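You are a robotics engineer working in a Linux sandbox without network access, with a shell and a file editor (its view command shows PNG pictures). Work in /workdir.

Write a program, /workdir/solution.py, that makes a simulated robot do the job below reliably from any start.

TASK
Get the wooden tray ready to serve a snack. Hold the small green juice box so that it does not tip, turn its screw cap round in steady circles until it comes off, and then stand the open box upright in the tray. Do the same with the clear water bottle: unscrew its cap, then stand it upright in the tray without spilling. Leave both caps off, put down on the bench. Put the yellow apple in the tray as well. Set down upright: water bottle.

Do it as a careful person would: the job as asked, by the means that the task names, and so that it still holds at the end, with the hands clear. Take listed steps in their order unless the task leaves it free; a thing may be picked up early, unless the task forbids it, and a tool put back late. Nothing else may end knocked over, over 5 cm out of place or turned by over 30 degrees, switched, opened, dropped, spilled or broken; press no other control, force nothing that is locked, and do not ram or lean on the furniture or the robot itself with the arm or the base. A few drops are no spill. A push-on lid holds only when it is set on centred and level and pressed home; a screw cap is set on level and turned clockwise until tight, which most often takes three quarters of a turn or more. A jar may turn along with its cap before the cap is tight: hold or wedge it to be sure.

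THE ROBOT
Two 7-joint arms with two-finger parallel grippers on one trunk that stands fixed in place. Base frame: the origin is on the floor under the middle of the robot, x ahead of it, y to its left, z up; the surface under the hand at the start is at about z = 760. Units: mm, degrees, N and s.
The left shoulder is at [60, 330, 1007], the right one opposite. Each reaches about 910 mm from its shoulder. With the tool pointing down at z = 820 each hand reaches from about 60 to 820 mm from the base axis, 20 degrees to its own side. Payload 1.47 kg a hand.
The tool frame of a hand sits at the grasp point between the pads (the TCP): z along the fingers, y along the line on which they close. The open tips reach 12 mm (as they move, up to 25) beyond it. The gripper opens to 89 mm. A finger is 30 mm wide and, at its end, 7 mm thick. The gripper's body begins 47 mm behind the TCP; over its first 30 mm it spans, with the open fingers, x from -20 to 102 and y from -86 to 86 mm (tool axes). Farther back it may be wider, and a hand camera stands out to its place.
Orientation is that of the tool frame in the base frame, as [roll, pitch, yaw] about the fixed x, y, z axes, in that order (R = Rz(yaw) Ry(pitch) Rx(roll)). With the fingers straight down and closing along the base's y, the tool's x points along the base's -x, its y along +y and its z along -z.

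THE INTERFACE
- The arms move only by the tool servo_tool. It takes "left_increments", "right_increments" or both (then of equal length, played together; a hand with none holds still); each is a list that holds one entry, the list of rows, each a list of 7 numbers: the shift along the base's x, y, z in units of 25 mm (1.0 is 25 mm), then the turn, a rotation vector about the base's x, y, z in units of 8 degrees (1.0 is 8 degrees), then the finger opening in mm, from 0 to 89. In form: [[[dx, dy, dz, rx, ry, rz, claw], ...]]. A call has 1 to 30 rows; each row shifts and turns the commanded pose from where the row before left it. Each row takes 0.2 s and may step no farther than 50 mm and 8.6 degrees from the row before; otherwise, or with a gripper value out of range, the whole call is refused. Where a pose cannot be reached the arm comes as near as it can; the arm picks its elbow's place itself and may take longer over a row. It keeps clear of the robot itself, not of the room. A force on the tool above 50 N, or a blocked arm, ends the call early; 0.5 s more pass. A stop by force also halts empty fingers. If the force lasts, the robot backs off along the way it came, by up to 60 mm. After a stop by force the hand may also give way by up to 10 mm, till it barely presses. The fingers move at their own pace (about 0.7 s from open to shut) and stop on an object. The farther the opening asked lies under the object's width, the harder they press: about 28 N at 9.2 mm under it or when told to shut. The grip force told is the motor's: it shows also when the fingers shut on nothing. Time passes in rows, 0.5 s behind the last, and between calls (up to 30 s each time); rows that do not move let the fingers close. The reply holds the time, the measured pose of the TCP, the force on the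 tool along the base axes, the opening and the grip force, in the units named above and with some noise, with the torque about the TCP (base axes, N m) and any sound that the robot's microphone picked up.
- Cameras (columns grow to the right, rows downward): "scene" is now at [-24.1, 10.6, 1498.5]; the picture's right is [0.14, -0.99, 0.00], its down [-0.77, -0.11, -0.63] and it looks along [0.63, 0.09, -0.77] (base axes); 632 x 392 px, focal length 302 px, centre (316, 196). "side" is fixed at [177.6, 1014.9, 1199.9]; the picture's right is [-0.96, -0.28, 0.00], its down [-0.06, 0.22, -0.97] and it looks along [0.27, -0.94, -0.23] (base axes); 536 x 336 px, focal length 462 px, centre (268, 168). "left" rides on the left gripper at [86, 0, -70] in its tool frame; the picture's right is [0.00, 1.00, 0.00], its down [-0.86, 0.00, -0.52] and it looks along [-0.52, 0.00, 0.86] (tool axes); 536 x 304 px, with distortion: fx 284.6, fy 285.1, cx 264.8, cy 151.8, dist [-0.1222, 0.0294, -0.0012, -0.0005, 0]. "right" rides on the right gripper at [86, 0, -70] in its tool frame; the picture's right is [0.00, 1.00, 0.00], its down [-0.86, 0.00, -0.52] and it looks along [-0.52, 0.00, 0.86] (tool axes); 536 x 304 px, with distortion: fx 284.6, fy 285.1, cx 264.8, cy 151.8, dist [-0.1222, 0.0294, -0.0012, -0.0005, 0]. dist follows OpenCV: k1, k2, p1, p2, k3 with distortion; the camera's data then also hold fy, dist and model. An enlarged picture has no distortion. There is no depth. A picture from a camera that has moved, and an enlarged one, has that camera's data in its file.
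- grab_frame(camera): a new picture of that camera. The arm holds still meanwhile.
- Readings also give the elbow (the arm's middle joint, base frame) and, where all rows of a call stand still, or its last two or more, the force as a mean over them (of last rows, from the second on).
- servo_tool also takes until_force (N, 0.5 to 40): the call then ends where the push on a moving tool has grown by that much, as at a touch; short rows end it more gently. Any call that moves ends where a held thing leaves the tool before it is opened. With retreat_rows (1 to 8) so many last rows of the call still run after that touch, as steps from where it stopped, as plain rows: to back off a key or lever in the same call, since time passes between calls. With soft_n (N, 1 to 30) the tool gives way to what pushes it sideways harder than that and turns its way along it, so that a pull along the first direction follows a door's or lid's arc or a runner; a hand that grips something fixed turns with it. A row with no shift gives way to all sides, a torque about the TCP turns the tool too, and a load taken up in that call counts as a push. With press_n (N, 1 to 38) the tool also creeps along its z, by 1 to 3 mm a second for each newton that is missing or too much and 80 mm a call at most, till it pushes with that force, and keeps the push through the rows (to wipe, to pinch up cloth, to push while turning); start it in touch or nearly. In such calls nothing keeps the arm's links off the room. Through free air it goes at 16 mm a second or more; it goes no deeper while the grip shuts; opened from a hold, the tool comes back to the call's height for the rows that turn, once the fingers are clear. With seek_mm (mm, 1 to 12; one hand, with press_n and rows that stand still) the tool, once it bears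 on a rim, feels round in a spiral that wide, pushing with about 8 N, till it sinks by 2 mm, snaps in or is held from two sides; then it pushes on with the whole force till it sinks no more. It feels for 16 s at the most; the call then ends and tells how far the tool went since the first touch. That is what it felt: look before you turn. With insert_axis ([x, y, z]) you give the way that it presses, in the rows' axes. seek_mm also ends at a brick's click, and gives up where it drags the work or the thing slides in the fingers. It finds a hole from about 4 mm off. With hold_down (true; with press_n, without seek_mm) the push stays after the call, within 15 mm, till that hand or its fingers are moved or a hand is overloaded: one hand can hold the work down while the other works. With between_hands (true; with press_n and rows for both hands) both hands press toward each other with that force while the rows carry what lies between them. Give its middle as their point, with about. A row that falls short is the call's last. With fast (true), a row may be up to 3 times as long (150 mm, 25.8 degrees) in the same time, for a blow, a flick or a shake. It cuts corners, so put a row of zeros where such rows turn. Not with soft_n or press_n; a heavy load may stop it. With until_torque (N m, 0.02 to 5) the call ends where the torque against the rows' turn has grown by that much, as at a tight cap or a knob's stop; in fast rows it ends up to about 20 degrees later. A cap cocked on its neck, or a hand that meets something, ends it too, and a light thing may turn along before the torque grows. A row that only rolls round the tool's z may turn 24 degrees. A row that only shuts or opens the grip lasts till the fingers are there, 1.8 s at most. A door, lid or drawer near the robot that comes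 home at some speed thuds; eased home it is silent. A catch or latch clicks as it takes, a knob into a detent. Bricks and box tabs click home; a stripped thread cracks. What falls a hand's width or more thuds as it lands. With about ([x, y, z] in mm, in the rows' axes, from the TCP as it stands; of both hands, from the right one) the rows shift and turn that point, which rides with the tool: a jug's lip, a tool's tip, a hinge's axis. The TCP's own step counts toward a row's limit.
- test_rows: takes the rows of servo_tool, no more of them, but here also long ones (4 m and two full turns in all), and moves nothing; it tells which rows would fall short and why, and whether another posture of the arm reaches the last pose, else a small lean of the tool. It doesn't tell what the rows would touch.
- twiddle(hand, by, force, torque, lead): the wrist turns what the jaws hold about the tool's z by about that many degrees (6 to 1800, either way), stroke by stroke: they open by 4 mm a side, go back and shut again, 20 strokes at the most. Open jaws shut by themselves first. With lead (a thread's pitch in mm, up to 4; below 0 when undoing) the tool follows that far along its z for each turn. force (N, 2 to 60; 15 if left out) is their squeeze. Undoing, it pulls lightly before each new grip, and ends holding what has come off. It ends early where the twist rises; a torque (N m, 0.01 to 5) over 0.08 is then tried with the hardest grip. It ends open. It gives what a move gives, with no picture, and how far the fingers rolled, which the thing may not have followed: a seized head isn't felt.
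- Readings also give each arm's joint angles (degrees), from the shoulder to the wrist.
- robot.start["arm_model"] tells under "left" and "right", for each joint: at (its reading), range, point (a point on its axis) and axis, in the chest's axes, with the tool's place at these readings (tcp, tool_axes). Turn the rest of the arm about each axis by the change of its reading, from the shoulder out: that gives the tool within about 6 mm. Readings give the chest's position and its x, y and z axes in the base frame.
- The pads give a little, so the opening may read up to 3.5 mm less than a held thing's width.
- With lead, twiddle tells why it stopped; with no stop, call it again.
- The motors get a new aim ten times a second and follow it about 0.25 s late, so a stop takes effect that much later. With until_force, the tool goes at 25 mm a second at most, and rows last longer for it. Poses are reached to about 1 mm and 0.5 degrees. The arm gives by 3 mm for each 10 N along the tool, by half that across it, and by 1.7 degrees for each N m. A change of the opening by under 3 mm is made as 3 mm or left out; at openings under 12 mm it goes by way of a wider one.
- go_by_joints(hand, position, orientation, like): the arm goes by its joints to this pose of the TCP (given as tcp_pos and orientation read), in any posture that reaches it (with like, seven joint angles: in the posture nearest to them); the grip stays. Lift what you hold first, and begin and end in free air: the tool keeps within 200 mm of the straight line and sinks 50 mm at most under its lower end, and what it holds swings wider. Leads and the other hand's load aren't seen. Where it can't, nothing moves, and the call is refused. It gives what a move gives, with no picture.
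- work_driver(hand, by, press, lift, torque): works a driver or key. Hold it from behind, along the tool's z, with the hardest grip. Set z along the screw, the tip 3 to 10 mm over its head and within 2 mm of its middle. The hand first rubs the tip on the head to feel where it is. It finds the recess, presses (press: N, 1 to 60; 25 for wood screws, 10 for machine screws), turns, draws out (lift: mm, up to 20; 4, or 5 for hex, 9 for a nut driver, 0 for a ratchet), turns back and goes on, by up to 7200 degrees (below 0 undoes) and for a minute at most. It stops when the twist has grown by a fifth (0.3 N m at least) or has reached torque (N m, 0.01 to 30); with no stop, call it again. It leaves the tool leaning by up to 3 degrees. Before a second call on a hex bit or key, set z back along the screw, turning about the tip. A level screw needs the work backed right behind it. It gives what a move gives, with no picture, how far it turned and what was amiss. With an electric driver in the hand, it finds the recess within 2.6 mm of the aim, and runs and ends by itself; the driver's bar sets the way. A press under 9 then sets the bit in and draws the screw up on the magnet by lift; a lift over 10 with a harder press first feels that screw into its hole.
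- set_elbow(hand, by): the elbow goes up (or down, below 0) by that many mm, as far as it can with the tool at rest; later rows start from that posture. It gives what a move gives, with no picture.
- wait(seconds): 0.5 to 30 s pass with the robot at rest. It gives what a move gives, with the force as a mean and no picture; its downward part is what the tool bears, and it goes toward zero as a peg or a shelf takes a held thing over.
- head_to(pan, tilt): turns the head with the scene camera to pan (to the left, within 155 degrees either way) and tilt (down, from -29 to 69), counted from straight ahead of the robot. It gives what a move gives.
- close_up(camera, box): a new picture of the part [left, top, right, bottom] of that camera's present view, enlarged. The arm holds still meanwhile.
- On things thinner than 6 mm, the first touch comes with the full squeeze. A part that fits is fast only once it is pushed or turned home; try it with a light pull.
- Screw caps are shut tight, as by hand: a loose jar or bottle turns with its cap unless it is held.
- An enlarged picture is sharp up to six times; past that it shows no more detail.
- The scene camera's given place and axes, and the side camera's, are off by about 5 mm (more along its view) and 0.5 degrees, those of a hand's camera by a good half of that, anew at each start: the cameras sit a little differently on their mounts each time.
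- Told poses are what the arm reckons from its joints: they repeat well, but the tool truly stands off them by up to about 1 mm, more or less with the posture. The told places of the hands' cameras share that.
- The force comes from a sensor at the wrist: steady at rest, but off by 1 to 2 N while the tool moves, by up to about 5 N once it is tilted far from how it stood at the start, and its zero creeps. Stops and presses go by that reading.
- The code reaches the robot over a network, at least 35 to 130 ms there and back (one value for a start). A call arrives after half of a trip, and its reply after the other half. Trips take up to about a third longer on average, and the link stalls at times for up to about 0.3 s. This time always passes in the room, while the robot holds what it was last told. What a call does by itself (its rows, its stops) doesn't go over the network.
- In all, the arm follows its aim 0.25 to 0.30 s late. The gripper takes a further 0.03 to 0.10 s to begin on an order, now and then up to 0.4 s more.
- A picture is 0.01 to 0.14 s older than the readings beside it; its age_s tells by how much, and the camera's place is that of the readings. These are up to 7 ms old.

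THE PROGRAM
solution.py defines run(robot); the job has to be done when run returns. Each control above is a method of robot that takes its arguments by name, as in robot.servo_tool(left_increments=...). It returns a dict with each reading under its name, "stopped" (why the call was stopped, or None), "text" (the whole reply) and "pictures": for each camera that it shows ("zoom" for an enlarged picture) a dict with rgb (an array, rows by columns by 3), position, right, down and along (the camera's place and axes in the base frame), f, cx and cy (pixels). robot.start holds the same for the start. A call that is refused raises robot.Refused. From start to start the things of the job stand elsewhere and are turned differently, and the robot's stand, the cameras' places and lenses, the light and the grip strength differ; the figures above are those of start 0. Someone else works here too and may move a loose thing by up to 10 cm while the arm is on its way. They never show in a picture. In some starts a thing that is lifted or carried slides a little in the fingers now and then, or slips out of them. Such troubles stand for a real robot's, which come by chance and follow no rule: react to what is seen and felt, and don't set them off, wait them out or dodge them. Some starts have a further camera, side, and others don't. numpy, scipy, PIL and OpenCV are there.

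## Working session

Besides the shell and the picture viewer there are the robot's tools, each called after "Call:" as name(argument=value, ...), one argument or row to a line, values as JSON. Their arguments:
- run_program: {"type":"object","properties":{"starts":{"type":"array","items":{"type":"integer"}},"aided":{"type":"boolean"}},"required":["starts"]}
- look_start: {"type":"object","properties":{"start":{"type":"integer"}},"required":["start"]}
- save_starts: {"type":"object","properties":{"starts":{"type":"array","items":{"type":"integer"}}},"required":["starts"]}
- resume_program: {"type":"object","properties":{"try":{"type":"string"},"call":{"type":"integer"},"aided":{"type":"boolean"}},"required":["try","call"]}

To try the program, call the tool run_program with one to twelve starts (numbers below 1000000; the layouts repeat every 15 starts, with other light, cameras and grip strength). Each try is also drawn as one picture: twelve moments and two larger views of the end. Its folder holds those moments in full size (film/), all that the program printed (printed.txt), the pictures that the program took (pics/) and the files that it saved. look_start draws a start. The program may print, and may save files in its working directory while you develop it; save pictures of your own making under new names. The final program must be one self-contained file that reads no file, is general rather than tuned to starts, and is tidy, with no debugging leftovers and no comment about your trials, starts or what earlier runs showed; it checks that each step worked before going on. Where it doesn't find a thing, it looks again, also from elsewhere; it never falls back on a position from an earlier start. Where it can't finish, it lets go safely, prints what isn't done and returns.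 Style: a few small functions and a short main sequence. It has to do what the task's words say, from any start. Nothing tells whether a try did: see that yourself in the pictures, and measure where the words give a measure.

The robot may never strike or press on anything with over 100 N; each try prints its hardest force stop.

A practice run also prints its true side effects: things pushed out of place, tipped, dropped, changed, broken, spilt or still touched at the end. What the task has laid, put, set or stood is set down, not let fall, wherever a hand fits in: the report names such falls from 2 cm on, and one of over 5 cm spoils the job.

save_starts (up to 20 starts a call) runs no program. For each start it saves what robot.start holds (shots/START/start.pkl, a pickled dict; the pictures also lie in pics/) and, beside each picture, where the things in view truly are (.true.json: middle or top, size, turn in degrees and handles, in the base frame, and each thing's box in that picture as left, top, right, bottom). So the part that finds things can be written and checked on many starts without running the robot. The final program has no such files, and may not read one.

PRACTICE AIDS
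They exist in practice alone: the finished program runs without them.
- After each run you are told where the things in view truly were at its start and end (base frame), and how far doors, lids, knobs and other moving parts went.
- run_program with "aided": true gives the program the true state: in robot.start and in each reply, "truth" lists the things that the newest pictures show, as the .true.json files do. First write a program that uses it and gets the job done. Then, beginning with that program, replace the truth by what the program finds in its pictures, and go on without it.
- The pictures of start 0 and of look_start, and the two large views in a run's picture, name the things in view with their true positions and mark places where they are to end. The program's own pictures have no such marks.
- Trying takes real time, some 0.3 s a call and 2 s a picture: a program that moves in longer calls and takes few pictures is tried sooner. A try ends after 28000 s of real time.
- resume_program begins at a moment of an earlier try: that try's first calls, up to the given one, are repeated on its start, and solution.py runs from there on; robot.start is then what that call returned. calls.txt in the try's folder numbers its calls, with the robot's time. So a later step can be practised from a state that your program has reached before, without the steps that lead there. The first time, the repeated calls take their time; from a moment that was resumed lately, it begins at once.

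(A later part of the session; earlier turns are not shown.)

View /workdir/view/m0.png

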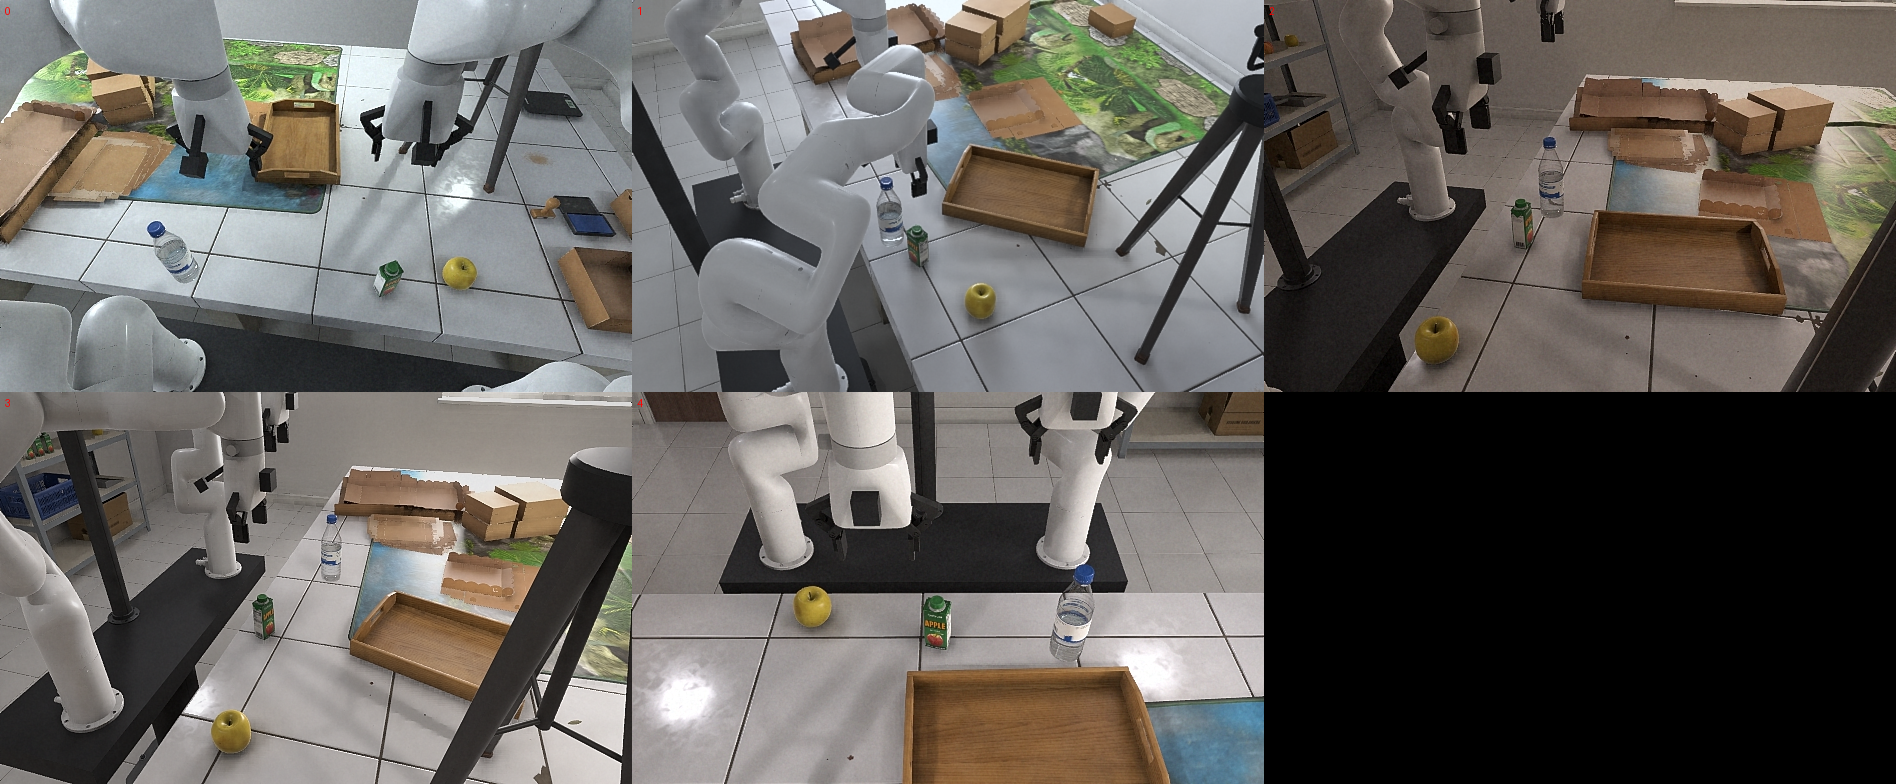

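View /workdir/view/m1.png

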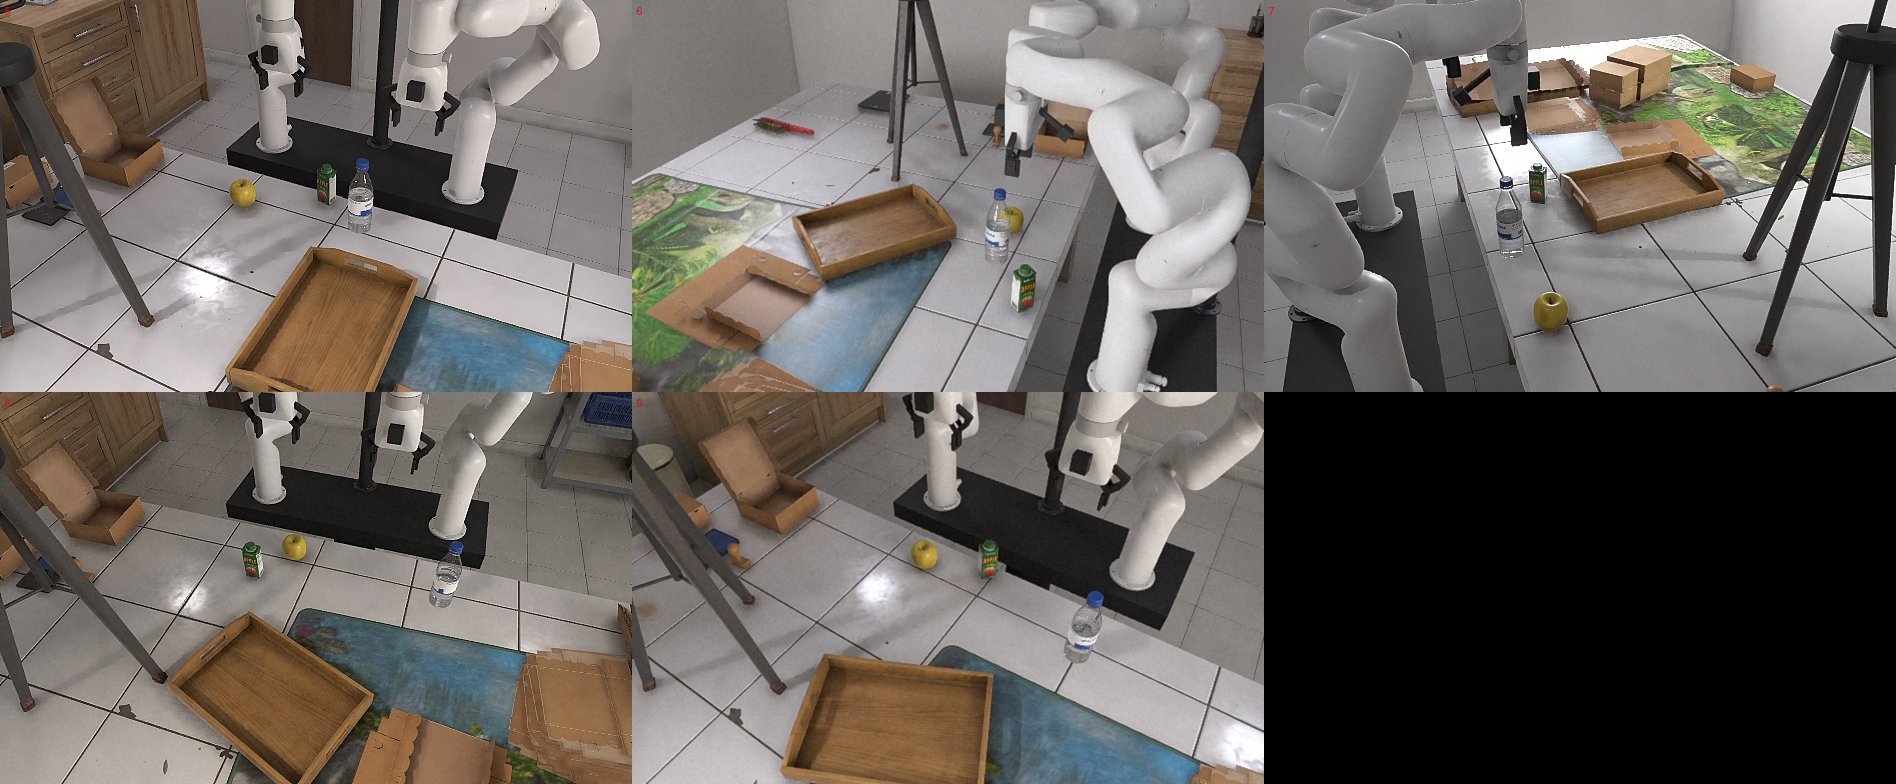

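View /workdir/view/m2.png

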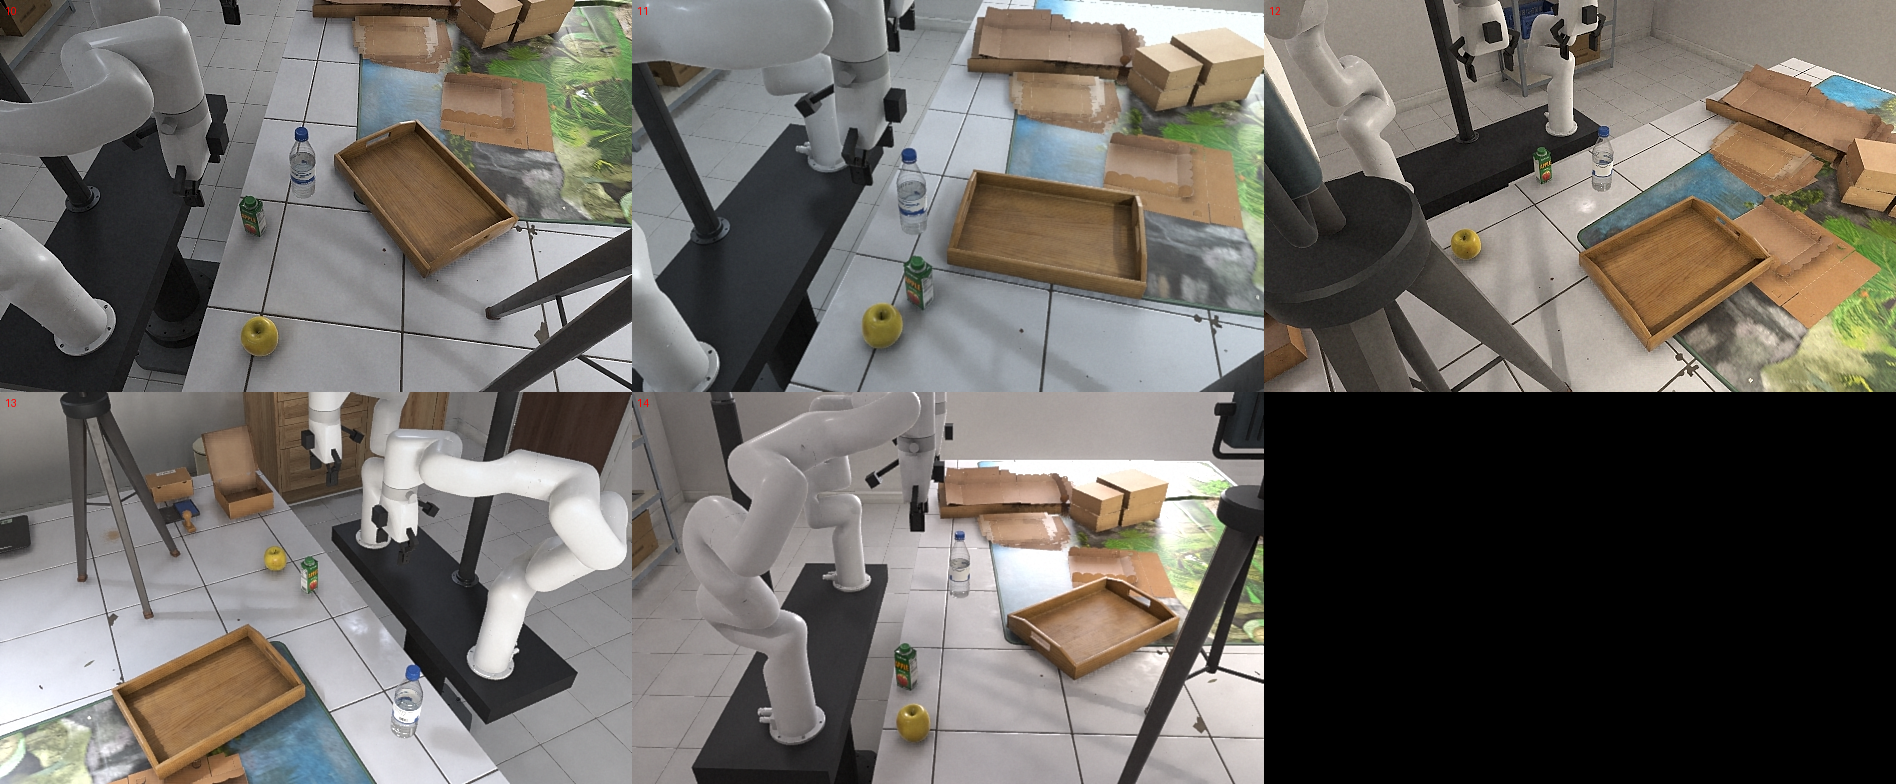

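```bash
cd /workdir; python3 - <<'E'
import pickle,pprint,numpy as np
np.set_printoptions(precision=2,suppress=True)
for s in range(15):
    st=pickle.load(open(f'/workdir/shots/{s}/start.pkl','rb'))
    print(s,[k for k in st if k not in ('stopped','text','t') and not k.startswith(('left','right'))])
    for c in ('scene','side'):
        p=st['pictures'][c]; print('   ',c,p['position'],p['along'],p['f'],p['rgb'].shape, p.get('dist'))
    p=st['pictures']['left']; print('   left',p['f'],p['rgb'].shape,p.get('dist'), p['position']-st['left_tcp_pos'],p['along'], st['left_joint angles'],st['right_joint angles'], st['arm_model']['left']['point'][0], st['left_orientation'])
print(pickle.load(open(f'/workdir/shots/1/start.pkl','rb'))['text'])
from PIL import Image,ImageDraw
for nm in ('left','right','side'):
    W=Image.new('RGB',(536*4,336*4))
    for s in range(15):
        im=Image.open(f'shots/{s}/pics/000_{nm}.png').convert('RGB')
        ImageDraw.Draw(im).text((5,5),str(s),fill=(255,0,0))
        W.paste(im,(536*(s%4),336*(s//4)))
    W.save(f'view/m_{nm}.png')
E
```

```text
0 ['chest position', 'chest axes', 'head pan, tilt', 'pictures', 'arm_model']
    scene [ -24.1   10.6 1498.5] [ 0.63  0.09 -0.77] 302.1 (392, 632, 3) None
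    side [ 177.6 1014.9 1199.9] [ 0.27 -0.94 -0.23] 461.6 (336, 536, 3) None
   left 284.6 (304, 536, 3) [-0.12  0.03 -0.   -0.    0.  ] [-86.   -0.5  70.1] [ 0.52  0.   -0.86] [60.8, -38.4, -23.0, 119.9, -14.1, 96.0, -139.1] [44.1, -13.3, -6.2, 101.1, -1.5, 92.1, -141.9] [60.0, 330.0, 0.0] [180.0, 0.0, 180.0]
1 ['chest position', 'chest axes', 'pictures', 'arm_model']
    scene [  95.4 -938.7 1865.2] [ 0.28  0.65 -0.7 ] 538.5 (392, 632, 3) None
    side [  236.  -1305.5  1274.6] [ 0.22  0.94 -0.25] 461.6 (336, 536, 3) None
   left 284.6 (304, 536, 3) [-0.12  0.03 -0.   -0.    0.  ] [-85.4  -0.3  69.9] [ 0.52 -0.   -0.85] [43.7, -13.7, -6.8, 96.4, -1.7, 97.2, -143.2] [68.5, -30.1, -27.5, 115.9, -13.4, 91.4, -136.0] [60.0, 330.0, 0.0] [179.9, 0.0, 179.9]
2 ['chest position', 'chest axes', 'pictures', 'arm_model']
    scene [ 674.1 -670.9 1428.4] [-0.16  0.85 -0.5 ] 453.2 (392, 632, 3) None
    side [  175.5 -1064.3  1250.1] [ 0.26  0.93 -0.25] 461.6 (336, 536, 3) None
   left 284.6 (304, 536, 3) [-0.12  0.03 -0.   -0.    0.  ] [-86.2  -0.9  70. ] [ 0.52  0.   -0.86] [-64.9, -21.3, 33.6, 92.7, 12.0, 105.0, 150.0] [34.8, -8.4, 4.1, 94.8, 0.6, 93.5, -141.1] [60.0, 330.0, 0.0] [180.0, 0.0, -180.0]
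3 ['chest position', 'chest axes', 'pictures', 'arm_model']
    scene [ 706.4 -842.8 1474.6] [-0.22  0.82 -0.53] 425.4 (392, 632, 3) None
    side [ -31.6  762.9 1140.6] [ 0.58 -0.8  -0.15] 461.6 (336, 536, 3) None
   left 284.6 (304, 536, 3) [-0.12  0.03 -0.   -0.    0.  ] [-86.7   0.1  70. ] [ 0.52  0.   -0.86] [63.5, -33.5, -22.8, 102.0, -13.1, 108.9, -140.1] [52.7, -17.0, -14.0, 108.3, -4.1, 88.2, -140.8] [60.0, 330.0, 0.0] [-179.9, 0.0, 180.0]
4 ['chest position', 'chest axes', 'pictures', 'arm_model']
    scene [1020.3   53.2 1592.5] [-0.7   0.   -0.72] 534.7 (392, 632, 3) None
    side [ 109.2  783.  1295. ] [ 0.3  -0.84 -0.45] 385.4 (336, 536, 3) None
   left 284.6 (304, 536, 3) [-0.12  0.03 -0.   -0.    0.  ] [-86.5   0.5  70.1] [ 0.52  0.   -0.86] [58.7, -40.5, -21.1, 115.5, -13.7, 102.7, -140.7] [26.7, 3.3, 9.0, 90.6, -0.5, 86.2, -144.1] [60.0, 330.0, 0.0] [-179.9, -0.1, -180.0]
5 ['chest position', 'chest axes', 'pictures', 'arm_model']
    scene [1434.3  519.2 1725.1] [-0.72 -0.35 -0.59] 538.5 (392, 632, 3) None
    side [ -99.8 2045.  1614.9] [ 0.31 -0.9  -0.31] 461.6 (336, 536, 3) None
   left 284.6 (304, 536, 3) [-0.12  0.03 -0.   -0.    0.  ] [-86.9   0.2  70.1] [ 0.52  0.   -0.86] [73.6, -37.9, -39.0, 114.5, -22.9, 96.1, -141.5] [49.9, -16.0, -11.8, 105.0, -3.3, 90.8, -141.5] [60.0, 330.0, 0.0] [-180.0, 0.1, 180.0]
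6 ['chest position', 'chest axes', 'pictures', 'arm_model']
    scene [  96.1 1180.9 1667.4] [ 0.33 -0.79 -0.52] 538.5 (392, 632, 3) None
    side [-522.9 1332.6 1643.7] [ 0.59 -0.7  -0.4 ] 461.6 (336, 536, 3) None
   left 284.6 (304, 536, 3) [-0.12  0.03 -0.   -0.    0.  ] [-85.8   0.5  69.6] [ 0.52 -0.   -0.86] [60.1, -29.7, -21.9, 114.4, -10.7, 93.5, -139.9] [44.1, -13.9, -6.0, 105.0, -1.5, 88.8, -141.8] [60.0, 330.0, 0.0] [-180.0, 0.0, 179.9]
7 ['chest position', 'chest axes', 'pictures', 'arm_model']
    scene [  185.7 -1057.   1603.3] [ 0.28  0.8  -0.53] 538.5 (392, 632, 3) None
    side [ -218.7 -1448.6  1308.6] [ 0.45  0.87 -0.21] 461.6 (336, 536, 3) None
   left 284.6 (304, 536, 3) [-0.12  0.03 -0.   -0.    0.  ] [-86.3   0.   70. ] [ 0.52 -0.   -0.85] [82.1, -46.7, -29.0, 109.1, -22.4, 112.1, -127.9] [46.8, -13.6, -8.8, 99.3, -2.1, 94.2, -141.9] [60.0, 330.0, 0.0] [-179.9, 0.0, 179.7]
8 ['chest position', 'chest axes', 'pictures', 'arm_model']
    scene [1303.1  250.3 1717. ] [-0.65 -0.21 -0.73] 432.6 (392, 632, 3) None
    side [-120.2 1206.  1262.7] [ 0.47 -0.86 -0.21] 461.6 (336, 536, 3) None
   left 284.6 (304, 536, 3) [-0.12  0.03 -0.   -0.    0.  ] [-86.9   0.   70.1] [ 0.52  0.   -0.86] [62.8, -25.0, -23.2, 110.7, -9.6, 92.5, -138.9] [57.0, -23.4, -19.1, 105.5, -7.5, 96.6, -141.4] [60.0, 330.0, 0.0] [179.9, -0.1, -180.0]
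9 ['chest position', 'chest axes', 'pictures', 'arm_model']
    scene [1141.9  401.6 1737. ] [-0.56 -0.36 -0.74] 470.7 (392, 632, 3) None
    side [1131.  1192.  1468.5] [-0.42 -0.83 -0.37] 461.6 (336, 536, 3) None
   left 284.6 (304, 536, 3) [-0.12  0.03 -0.   -0.    0.  ] [-85.7   0.5  69.9] [ 0.52  0.   -0.86] [56.3, -32.9, -19.8, 114.9, -10.7, 96.3, -141.7] [60.2, -18.1, -20.7, 97.1, -6.4, 99.9, -140.7] [60.0, 330.0, 0.0] [179.9, 0.0, 179.9]
10 ['chest position', 'chest axes', 'pictures', 'arm_model']
    scene [ 609.1 -630.1 1704.1] [-0.08  0.6  -0.79] 446.1 (392, 632, 3) None
    side [ 332.9 -893.3 1229.5] [ 0.2   0.93 -0.32] 407.3 (336, 536, 3) None
   left 284.6 (304, 536, 3) [-0.12  0.03 -0.   -0.    0.  ] [-86.8  -0.3  69.9] [ 0.52  0.   -0.86] [56.3, -26.8, -19.1, 98.9, -8.9, 106.6, -143.5] [62.1, -30.7, -23.8, 119.3, -11.8, 89.3, -138.5] [60.0, 330.0, 0.0] [179.9, -0.1, 180.0]
11 ['chest position', 'chest axes', 'pictures', 'arm_model']
    scene [ 631.1 -630.5 1565.9] [-0.18  0.73 -0.66] 482.6 (392, 632, 3) None
    side [ 123.  -757.1 1167.6] [ 0.33  0.9  -0.27] 461.6 (336, 536, 3) None
   left 284.6 (304, 536, 3) [-0.12  0.03 -0.   -0.    0.  ] [-86.8  -0.2  69.7] [ 0.52 -0.   -0.86] [62.3, -32.2, -22.7, 107.1, -12.2, 102.7, -140.0] [43.8, -14.2, -5.8, 107.8, -1.4, 86.3, -141.7] [60.0, 330.0, 0.0] [180.0, 0.0, -180.0]
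12 ['chest position', 'chest axes', 'pictures', 'arm_model']
    scene [1132.5 -390.7 1562.9] [-0.59  0.45 -0.67] 375.5 (392, 632, 3) None
    side [1036.7 1186.2 1258.2] [-0.38 -0.89 -0.26] 461.6 (336, 536, 3) None
   left 284.6 (304, 536, 3) [-0.12  0.03 -0.   -0.    0.  ] [-86.9   0.5  70.2] [ 0.52 -0.   -0.86] [57.3, -38.4, -20.4, 115.5, -12.8, 100.8, -141.4] [43.3, -13.5, 4.3, 97.0, 1.0, 96.4, -132.4] [60.0, 330.0, 0.0] [180.0, 0.0, -180.0]
13 ['chest position', 'chest axes', 'pictures', 'arm_model']
    scene [ 929.4 1046.1 1873.5] [-0.32 -0.69 -0.65] 538.5 (392, 632, 3) None
    side [1557.4 -142.4 1181.5] [-0.94  0.14 -0.29] 389.7 (336, 536, 3) None
   left 284.6 (304, 536, 3) [-0.12  0.03 -0.   -0.    0.  ] [-86.8   0.   70.1] [ 0.52 -0.   -0.86] [62.9, -35.9, -24.2, 117.9, -13.7, 95.2, -138.2] [35.1, -8.0, 2.2, 86.7, 0.3, 101.4, -142.7] [60.0, 330.0, 0.0] [-179.8, -0.1, -179.8]
14 ['chest position', 'chest axes', 'pictures', 'arm_model']
    scene [  457.  -1229.5  1666.4] [-0.03  0.85 -0.52] 538.5 (392, 632, 3) None
    side [  647.4 -2117.7  1903.4] [-0.05  0.91 -0.41] 461.6 (336, 536, 3) None
   left 284.6 (304, 536, 3) [-0.12  0.03 -0.   -0.    0.  ] [-86.8   0.2  69.9] [ 0.52 -0.   -0.86] [66.7, -23.8, -25.3, 98.9, -10.2, 102.7, -139.1] [70.5, -26.7, -27.4, 98.6, -12.4, 105.1, -137.7] [60.0, 330.0, 0.0] [-180.0, 0.0, 179.9]
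t: 0.0
left_tcp_pos: [376.7, 106.0, 1176.8]
left_orientation: [179.9, 0.0, 179.9]
left_force: [0.0, 0.0, 0.0]
left_torque: [0.0, 0.0, 0.0]
left_opening: 88.8
left_gripper_force: 0.1
left_joint angles: [43.7, -13.7, -6.8, 96.4, -1.7, 97.2, -143.2]
left_elbow: [51.1, 348.1, 1304.0]
right_tcp_pos: [355.8, -162.1, 1120.0]
right_orientation: [-179.9, -0.1, 180.0]
right_force: [0.0, 0.0, 0.0]
right_torque: [0.0, 0.0, 0.0]
right_opening: 88.8
right_gripper_force: 0.0
right_joint angles: [68.5, -30.1, -27.5, 115.9, -13.4, 91.4, -136.0]
right_elbow: [43.1, -437.8, 1284.0]
chest position: [-0.1, -0.1, 1006.9]
chest axes: [[1.0, -0.0002, 0.0], [0.0002, 1.0, 0.0], [0.0, 0.0, 1.0]]
```

View /workdir/view/m_left.png

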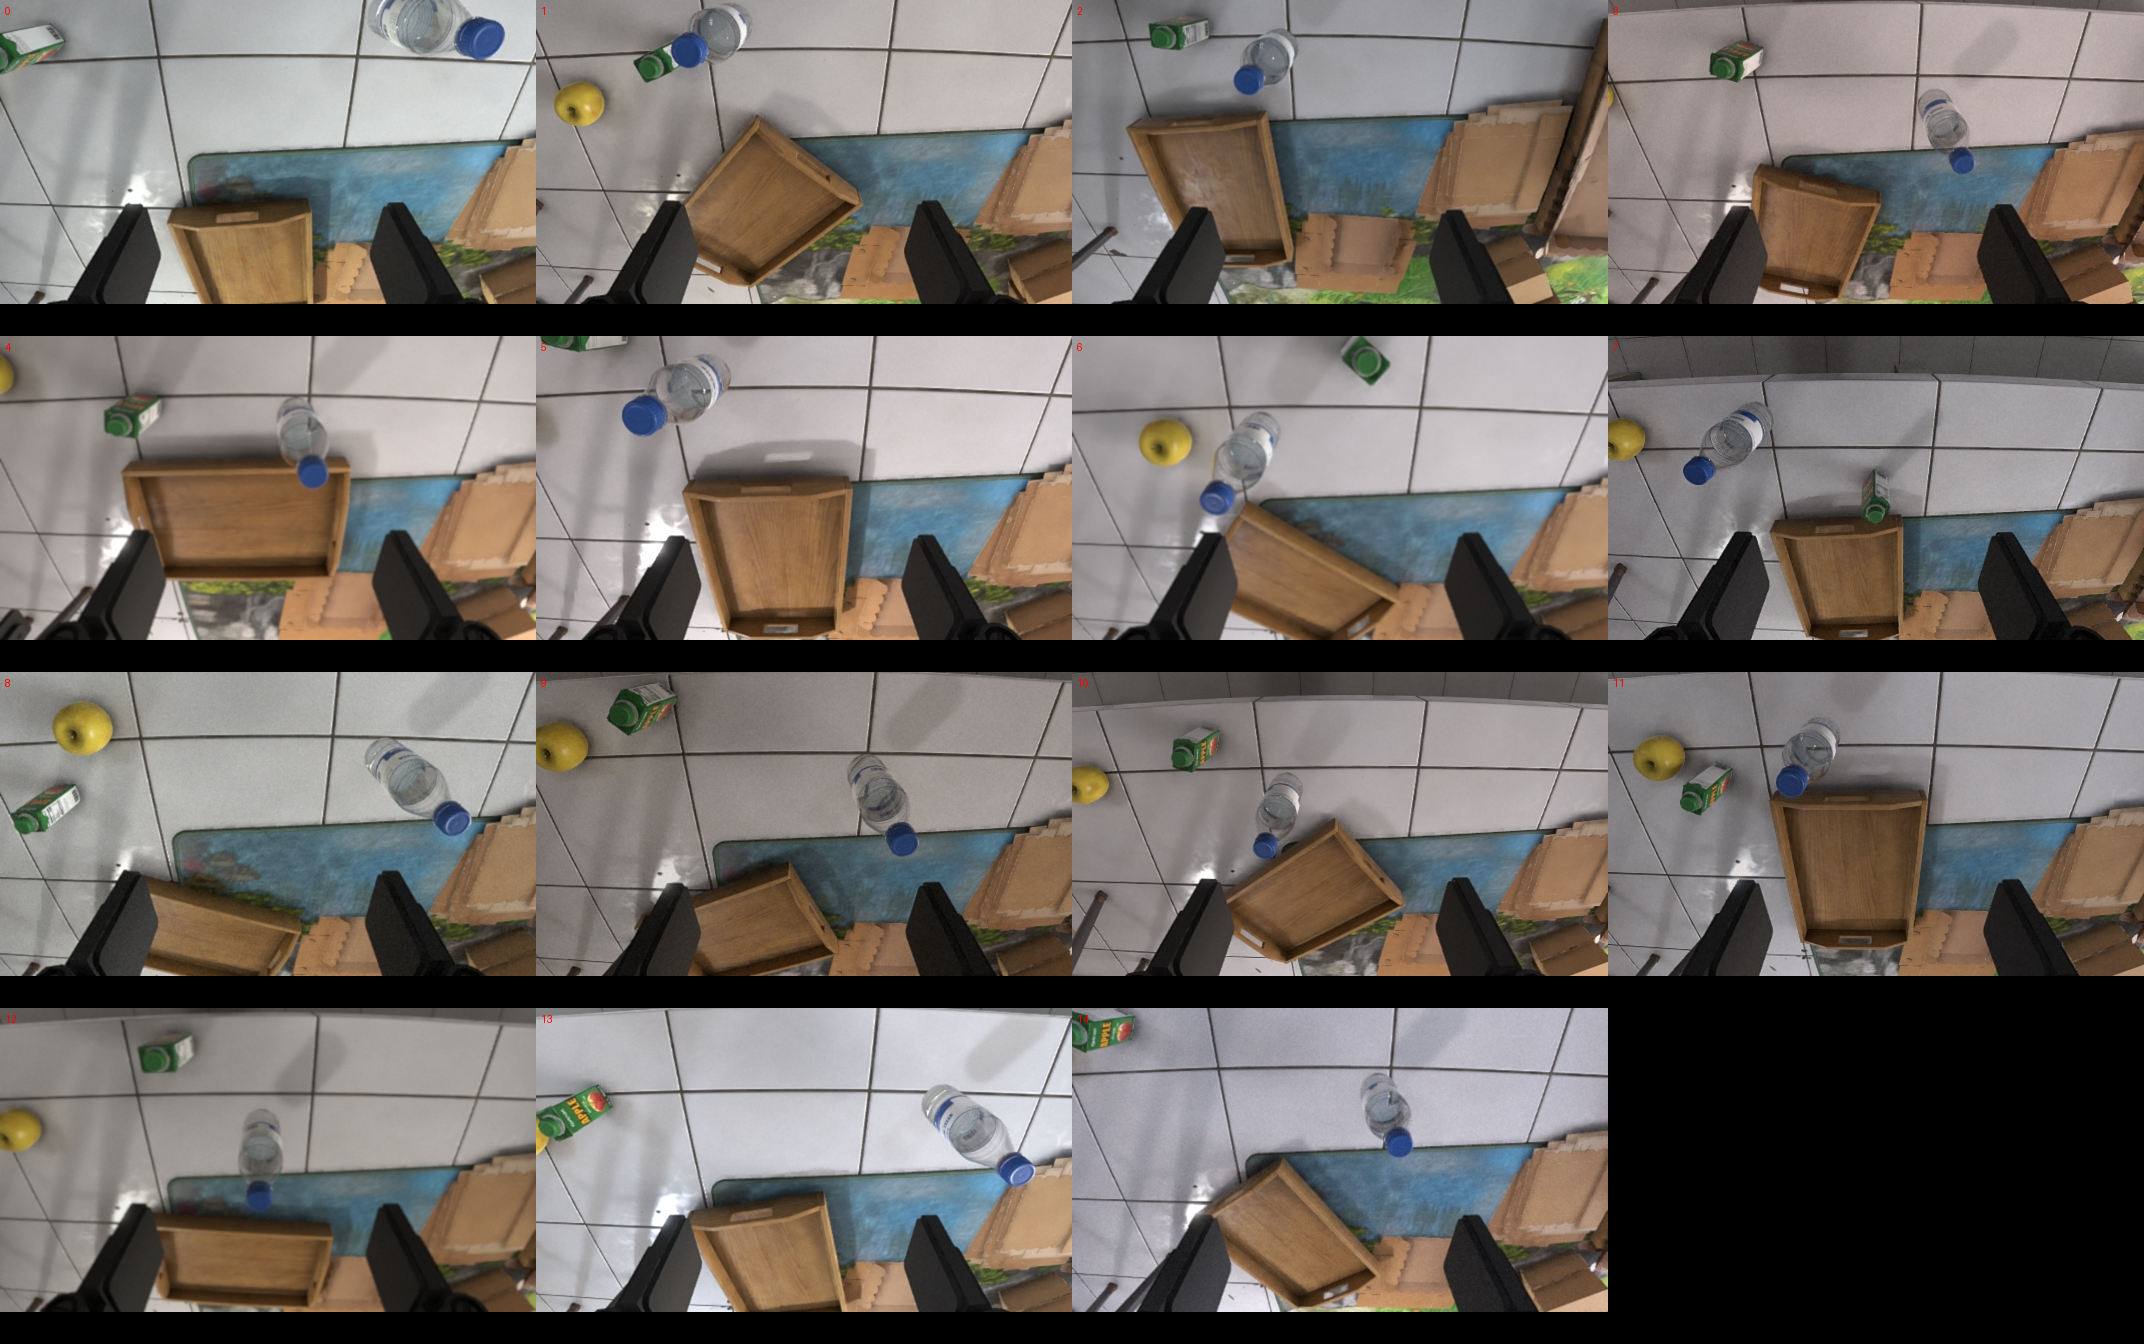

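View /workdir/view/m_side.png

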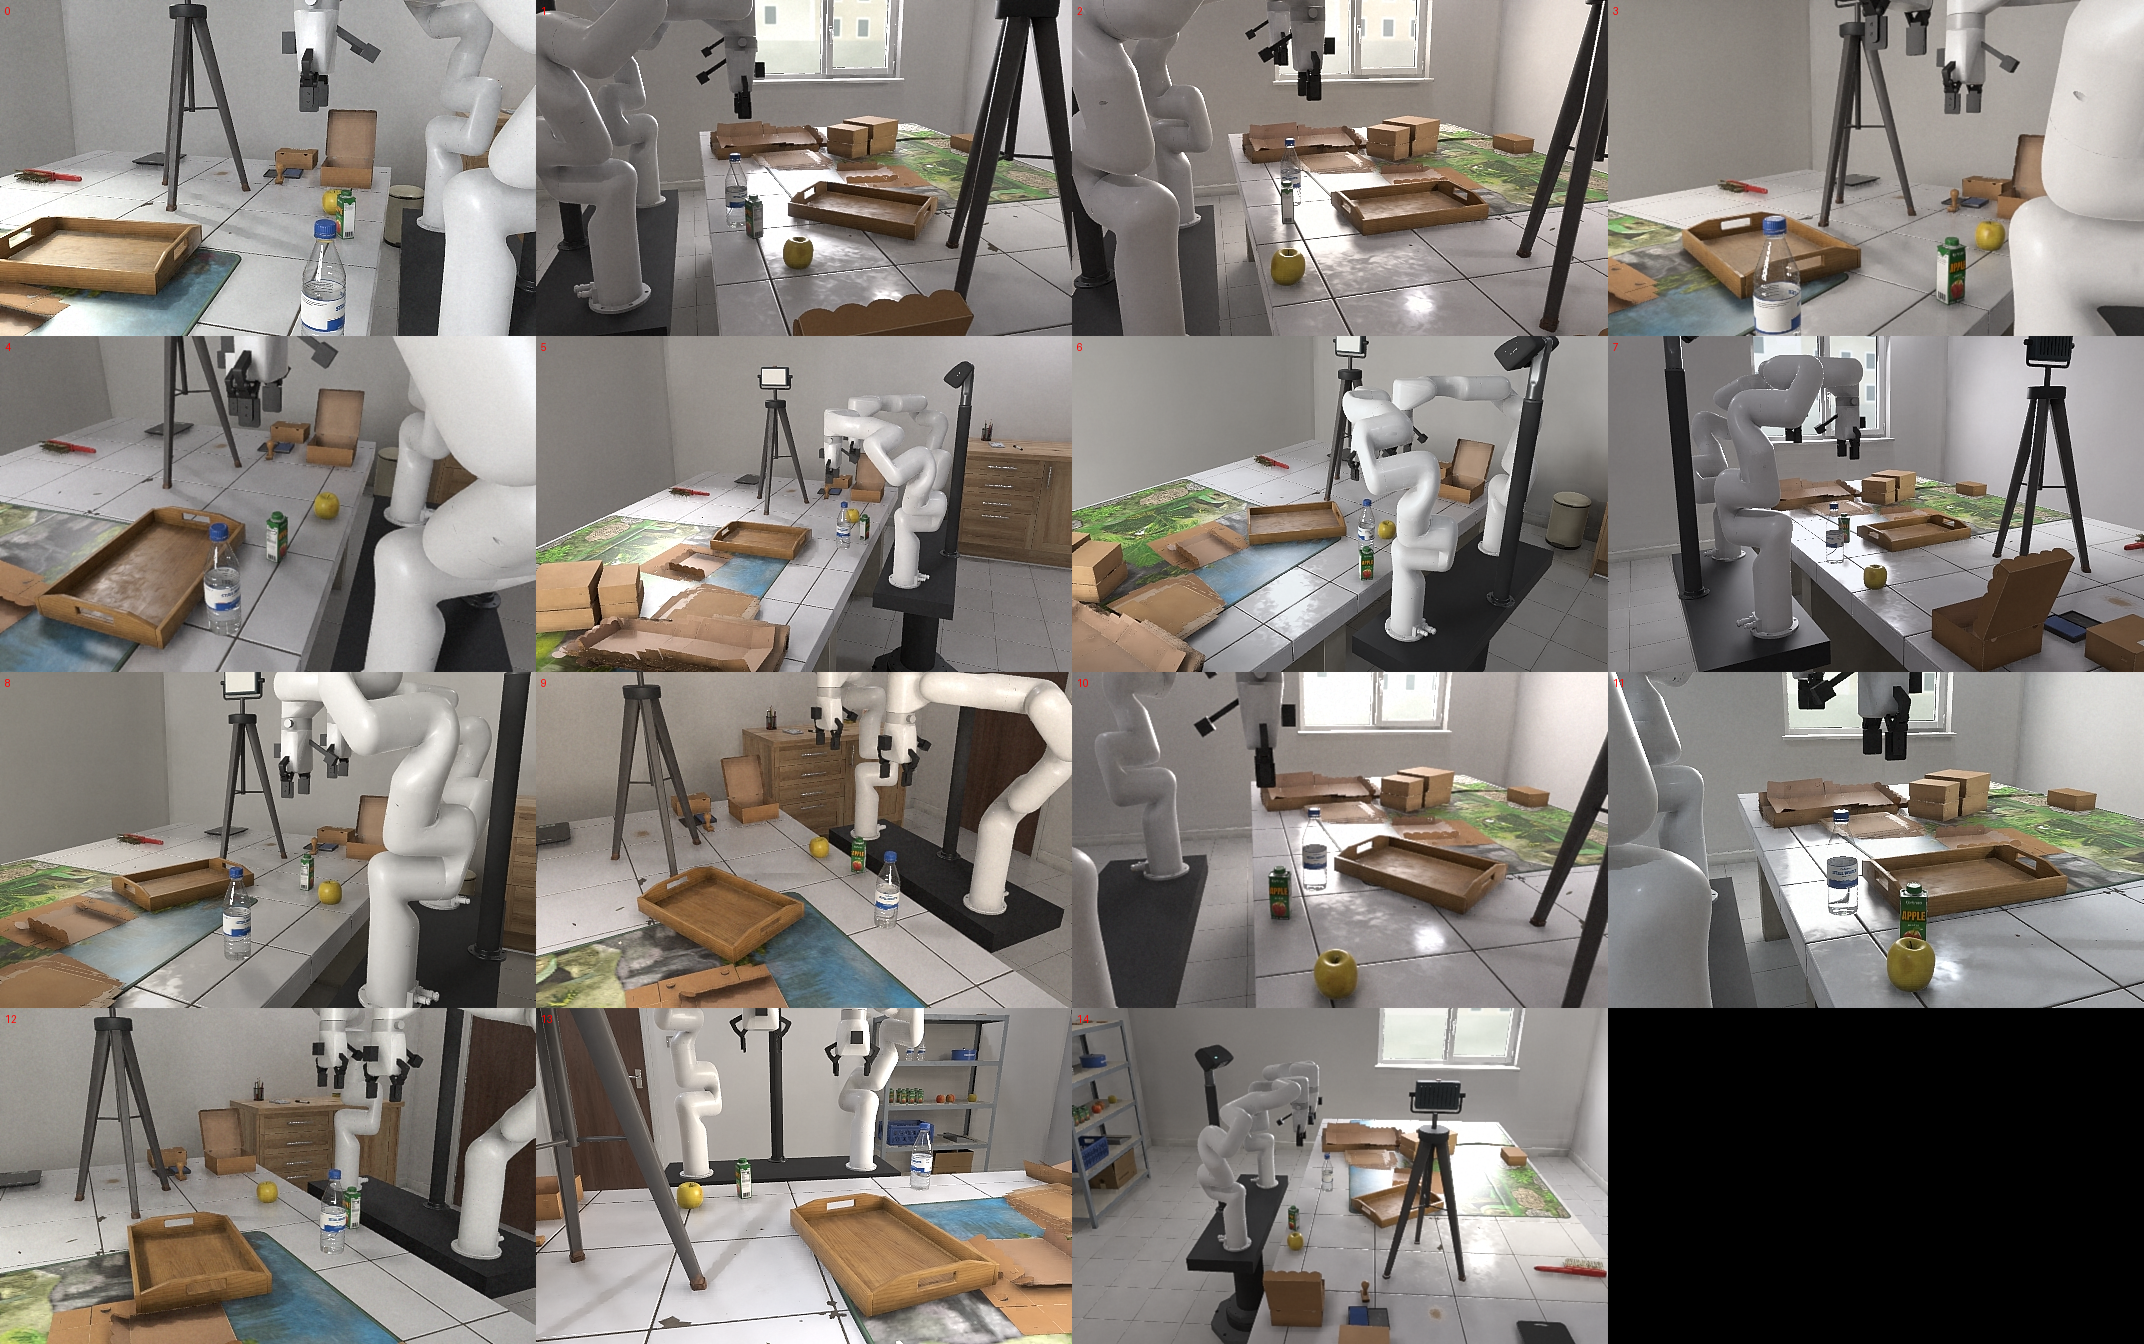

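```bash
cd /workdir; cat > solution.py <<'E'
import numpy as np, time, pickle
from scipy.spatial.transform import Rotation as Rot
def proj(c,p):
    d=np.array(p)-c['position']; z=d@c['along']
    return c['cx']+c['f']*(d@c['right'])/z, c['cy']+c['f']*(d@c['down'])/z
def run(robot):
    print([a for a in dir(robot) if not a.startswith('_')])
    s=robot.start
    log=[]
    def shot(r):
        c=s['pictures']['side']
        u,v=proj(c,np.array(r['right_tcp_pos'])+[0,0,120])
        t=time.time()
        z=robot.close_up(camera='side',box=[int(u-130),int(max(v-110,0)),int(u+130),int(v+100)])
        print('zoom',time.time()-t,z['text'], {k:(v if k!='rgb' else v.shape) for k,v in z['pictures']['zoom'].items()})
        log.append(z)
    t=time.time()
    r=robot.servo_tool(right_increments=[[[0.3,-0.2,-0.6,0,0,0,89]]*10])
    print(time.time()-t,r['text'],list(r),list(r['pictures']))
    shot(r)
    r=robot.servo_tool(right_increments=[[[0,0,0,0,0,1,89]]*11])
    print(r['text'])
    shot(r)
    r=robot.servo_tool(right_increments=[[[0,0,0,0,0,0,30]]*5])
    print(r['text'])
    shot(r)
    r=robot.servo_tool(right_increments=[[[0,0,0,0,0,-1,30]]*11])
    shot(r)
    r=robot.test_rows(right_increments=[[[10,0,0,0,0,0,30],[10,0,0,0,0,0,30],[10,0,0,0,0,0,30]]])
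    print(r['text'],list(r))
    r=robot.twiddle(hand='right',by=-200,lead=-3)
    print(r['text'],list(r))
    r=robot.grab_frame(camera='right')
    print(r['text'],list(r))
    pickle.dump(log,open('log.pkl','wb'))
E
```

```text
(no output)
```

Call:
run_program(
  starts=[10],
  aided=true,
)

```text
start 10: the program ran to its end; ended at 15 s after 11 calls; force stops 0; side effects: none; picture: runs/002_start10/film.png
truly, at the start (base frame, mm): juice box middle [378.0, -42.0, 819.0], turned -18.0 degrees; tray top [779.0, 118.0, 772.0], turned -53.0 degrees; water bottle middle [477.0, 97.0, 866.0], turned 2.0 degrees; apple middle [450.0, -316.0, 793.0], turned 86.0 degrees; lid middle [378.0, -42.0, 876.0], turned -18.0 degrees; lid middle [477.0, 97.0, 970.0], turned 2.0 degrees
truly, at the end (base frame, mm): juice box middle [378.0, -42.0, 819.0], turned -18.0 degrees; tray top [779.0, 118.0, 772.0], turned -53.0 degrees; water bottle middle [477.0, 97.0, 866.0], turned 2.0 degrees; apple middle [450.0, -316.0, 793.0], turned 86.0 degrees; lid middle [378.0, -42.0, 876.0], turned -18.0 degrees; lid middle [477.0, 97.0, 970.0], turned 2.0 degrees; scalloped lunch box front wall middle [462.0, -591.0, 797.0], turned to 89.3 degrees (shut 0.0, open 90.0)
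truly, parts that move: scalloped lunch box front wall turns from 0 (shut) to 90 (open) degrees: 89.3 at the start, 89.3 to 89.3 on the way, 89.3 at the end; scalloped lunch box right front flap turns from 0 (shut) to 90 (open) degrees: 89.7 at the start, 89.7 to 89.7 on the way, 89.7 at the end; scalloped lunch box left front flap turns from 0 (shut) to 90 (open) degrees: 89.7 at the start, 89.7 to 89.7 on the way, 89.7 at the end
r_force: 0.0
right_joint angles: [145.0, -115.6, -38.4, 125.2, -84.1, 145.8, -175.4]
right_elbow: [309.9, -465.0, 917.9]
right joints allow a turn about the tool's z of: [360.0, 0.0]
chest position: [0.0, 0.1, 1007.0]
chest axes: [[1.0, 0.0, 0.0], [0.0, 1.0, 0.0], [0.0, 0.0, 1.0]]
zoom 0.330308198928833 1.60 times; it has an f, cx and cy of its own {'position': array([ 332.9, -893.3, 1229.5]), 'right': array([ 0.978 , -0.2085,  0.    ]), 'down': array([-0.0666, -0.3127, -0.9475]), 'along': array([ 0.1975,  0.9267, -0.3197]), 'f': 651.6, 'cx': 314.4, 'cy': 246.4, 'age_s': 0.023, 'rgb': (336, 536, 3)}
zoom 0.4403262138366699 1.60 times; it has an f, cx and cy of its own {'position': array([ 332.9, -893.3, 1229.5]), 'right': array([ 0.978 , -0.2085,  0.    ]), 'down': array([-0.0666, -0.3127, -0.9475]), 'along': array([ 0.1975,  0.9267, -0.3197]), 'f': 651.6, 'cx': 314.4, 'cy': 246.4, 'age_s': 0.029, 'rgb': (336, 536, 3)}
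right hand would fall short: row 2, 3 (row 2: joint 1 at its end (1 is at the shoulder); short by 185.0 mm and 0.0 degrees; no clear posture reaches the last pose from here) ['stopped', 'text', 'right hand would fall short', 'truth', 'pictures']
t: 14.6
left_tcp_pos: [340.1, 194.5, 1214.4]
left_orientation: [179.9, -0.1, 180.0]
left_force: [-0.1, 0.0, -0.4]
left_mean force: [-0.07, 0.08, -0.42]
left_torque: [0.0, -0.01, 0.0]
left_opening: 88.8
left_gripper_force: 0.1
left_joint angles: [56.3, -26.7, -19.1, 98.8, -8.9, 106.6, -143.5]
left_elbow: [26.1, 412.0, 1291.0]
right_tcp_pos: [427.1, -219.7, 958.1]
right_orientation: [-179.9, -0.3, 168.2]
right_force: [-0.2, 0.0, 0.2]
right_mean force: [-0.03, 0.02, 0.05]
right_torque: [-0.01, -0.03, 0.0]
right_opening: 0.0
right_gripper_force: 22.8
right_joint angles: [123.6, -93.3, -56.3, 126.8, -70.7, 118.7, -93.8]
right_elbow: [259.1, -551.0, 1019.1]
chest position: [0.0, 0.1, 1007.0]
chest axes: [[1.0, 0.0, 0.0], [0.0, 1.0, 0.0], [0.0, 0.0, 1.0]]
fingers rolled: 0.0
strokes: 0
stopped: the jaws are shut, and hold nothing ['stopped', 'text', 't', 'left_tcp_pos', 'left_orientation', 'left_force', 'left_mean force', 'left_torque', 'left_opening', 'left_gripper_force', 'left_joint angles', 'left_elbow', 'right_tcp_pos', 'right_orientation', 'right_force', 'right_mean force', 'right_torque', 'right_opening', 'right_gripper_force', 'right_joint angles', 'right_elbow', 'chest position', 'chest axes', 'fingers rolled', 'strokes', 'truth', 'pictures']
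taken ['stopped', 'text', 'taken', 'truth', 'pictures']
```

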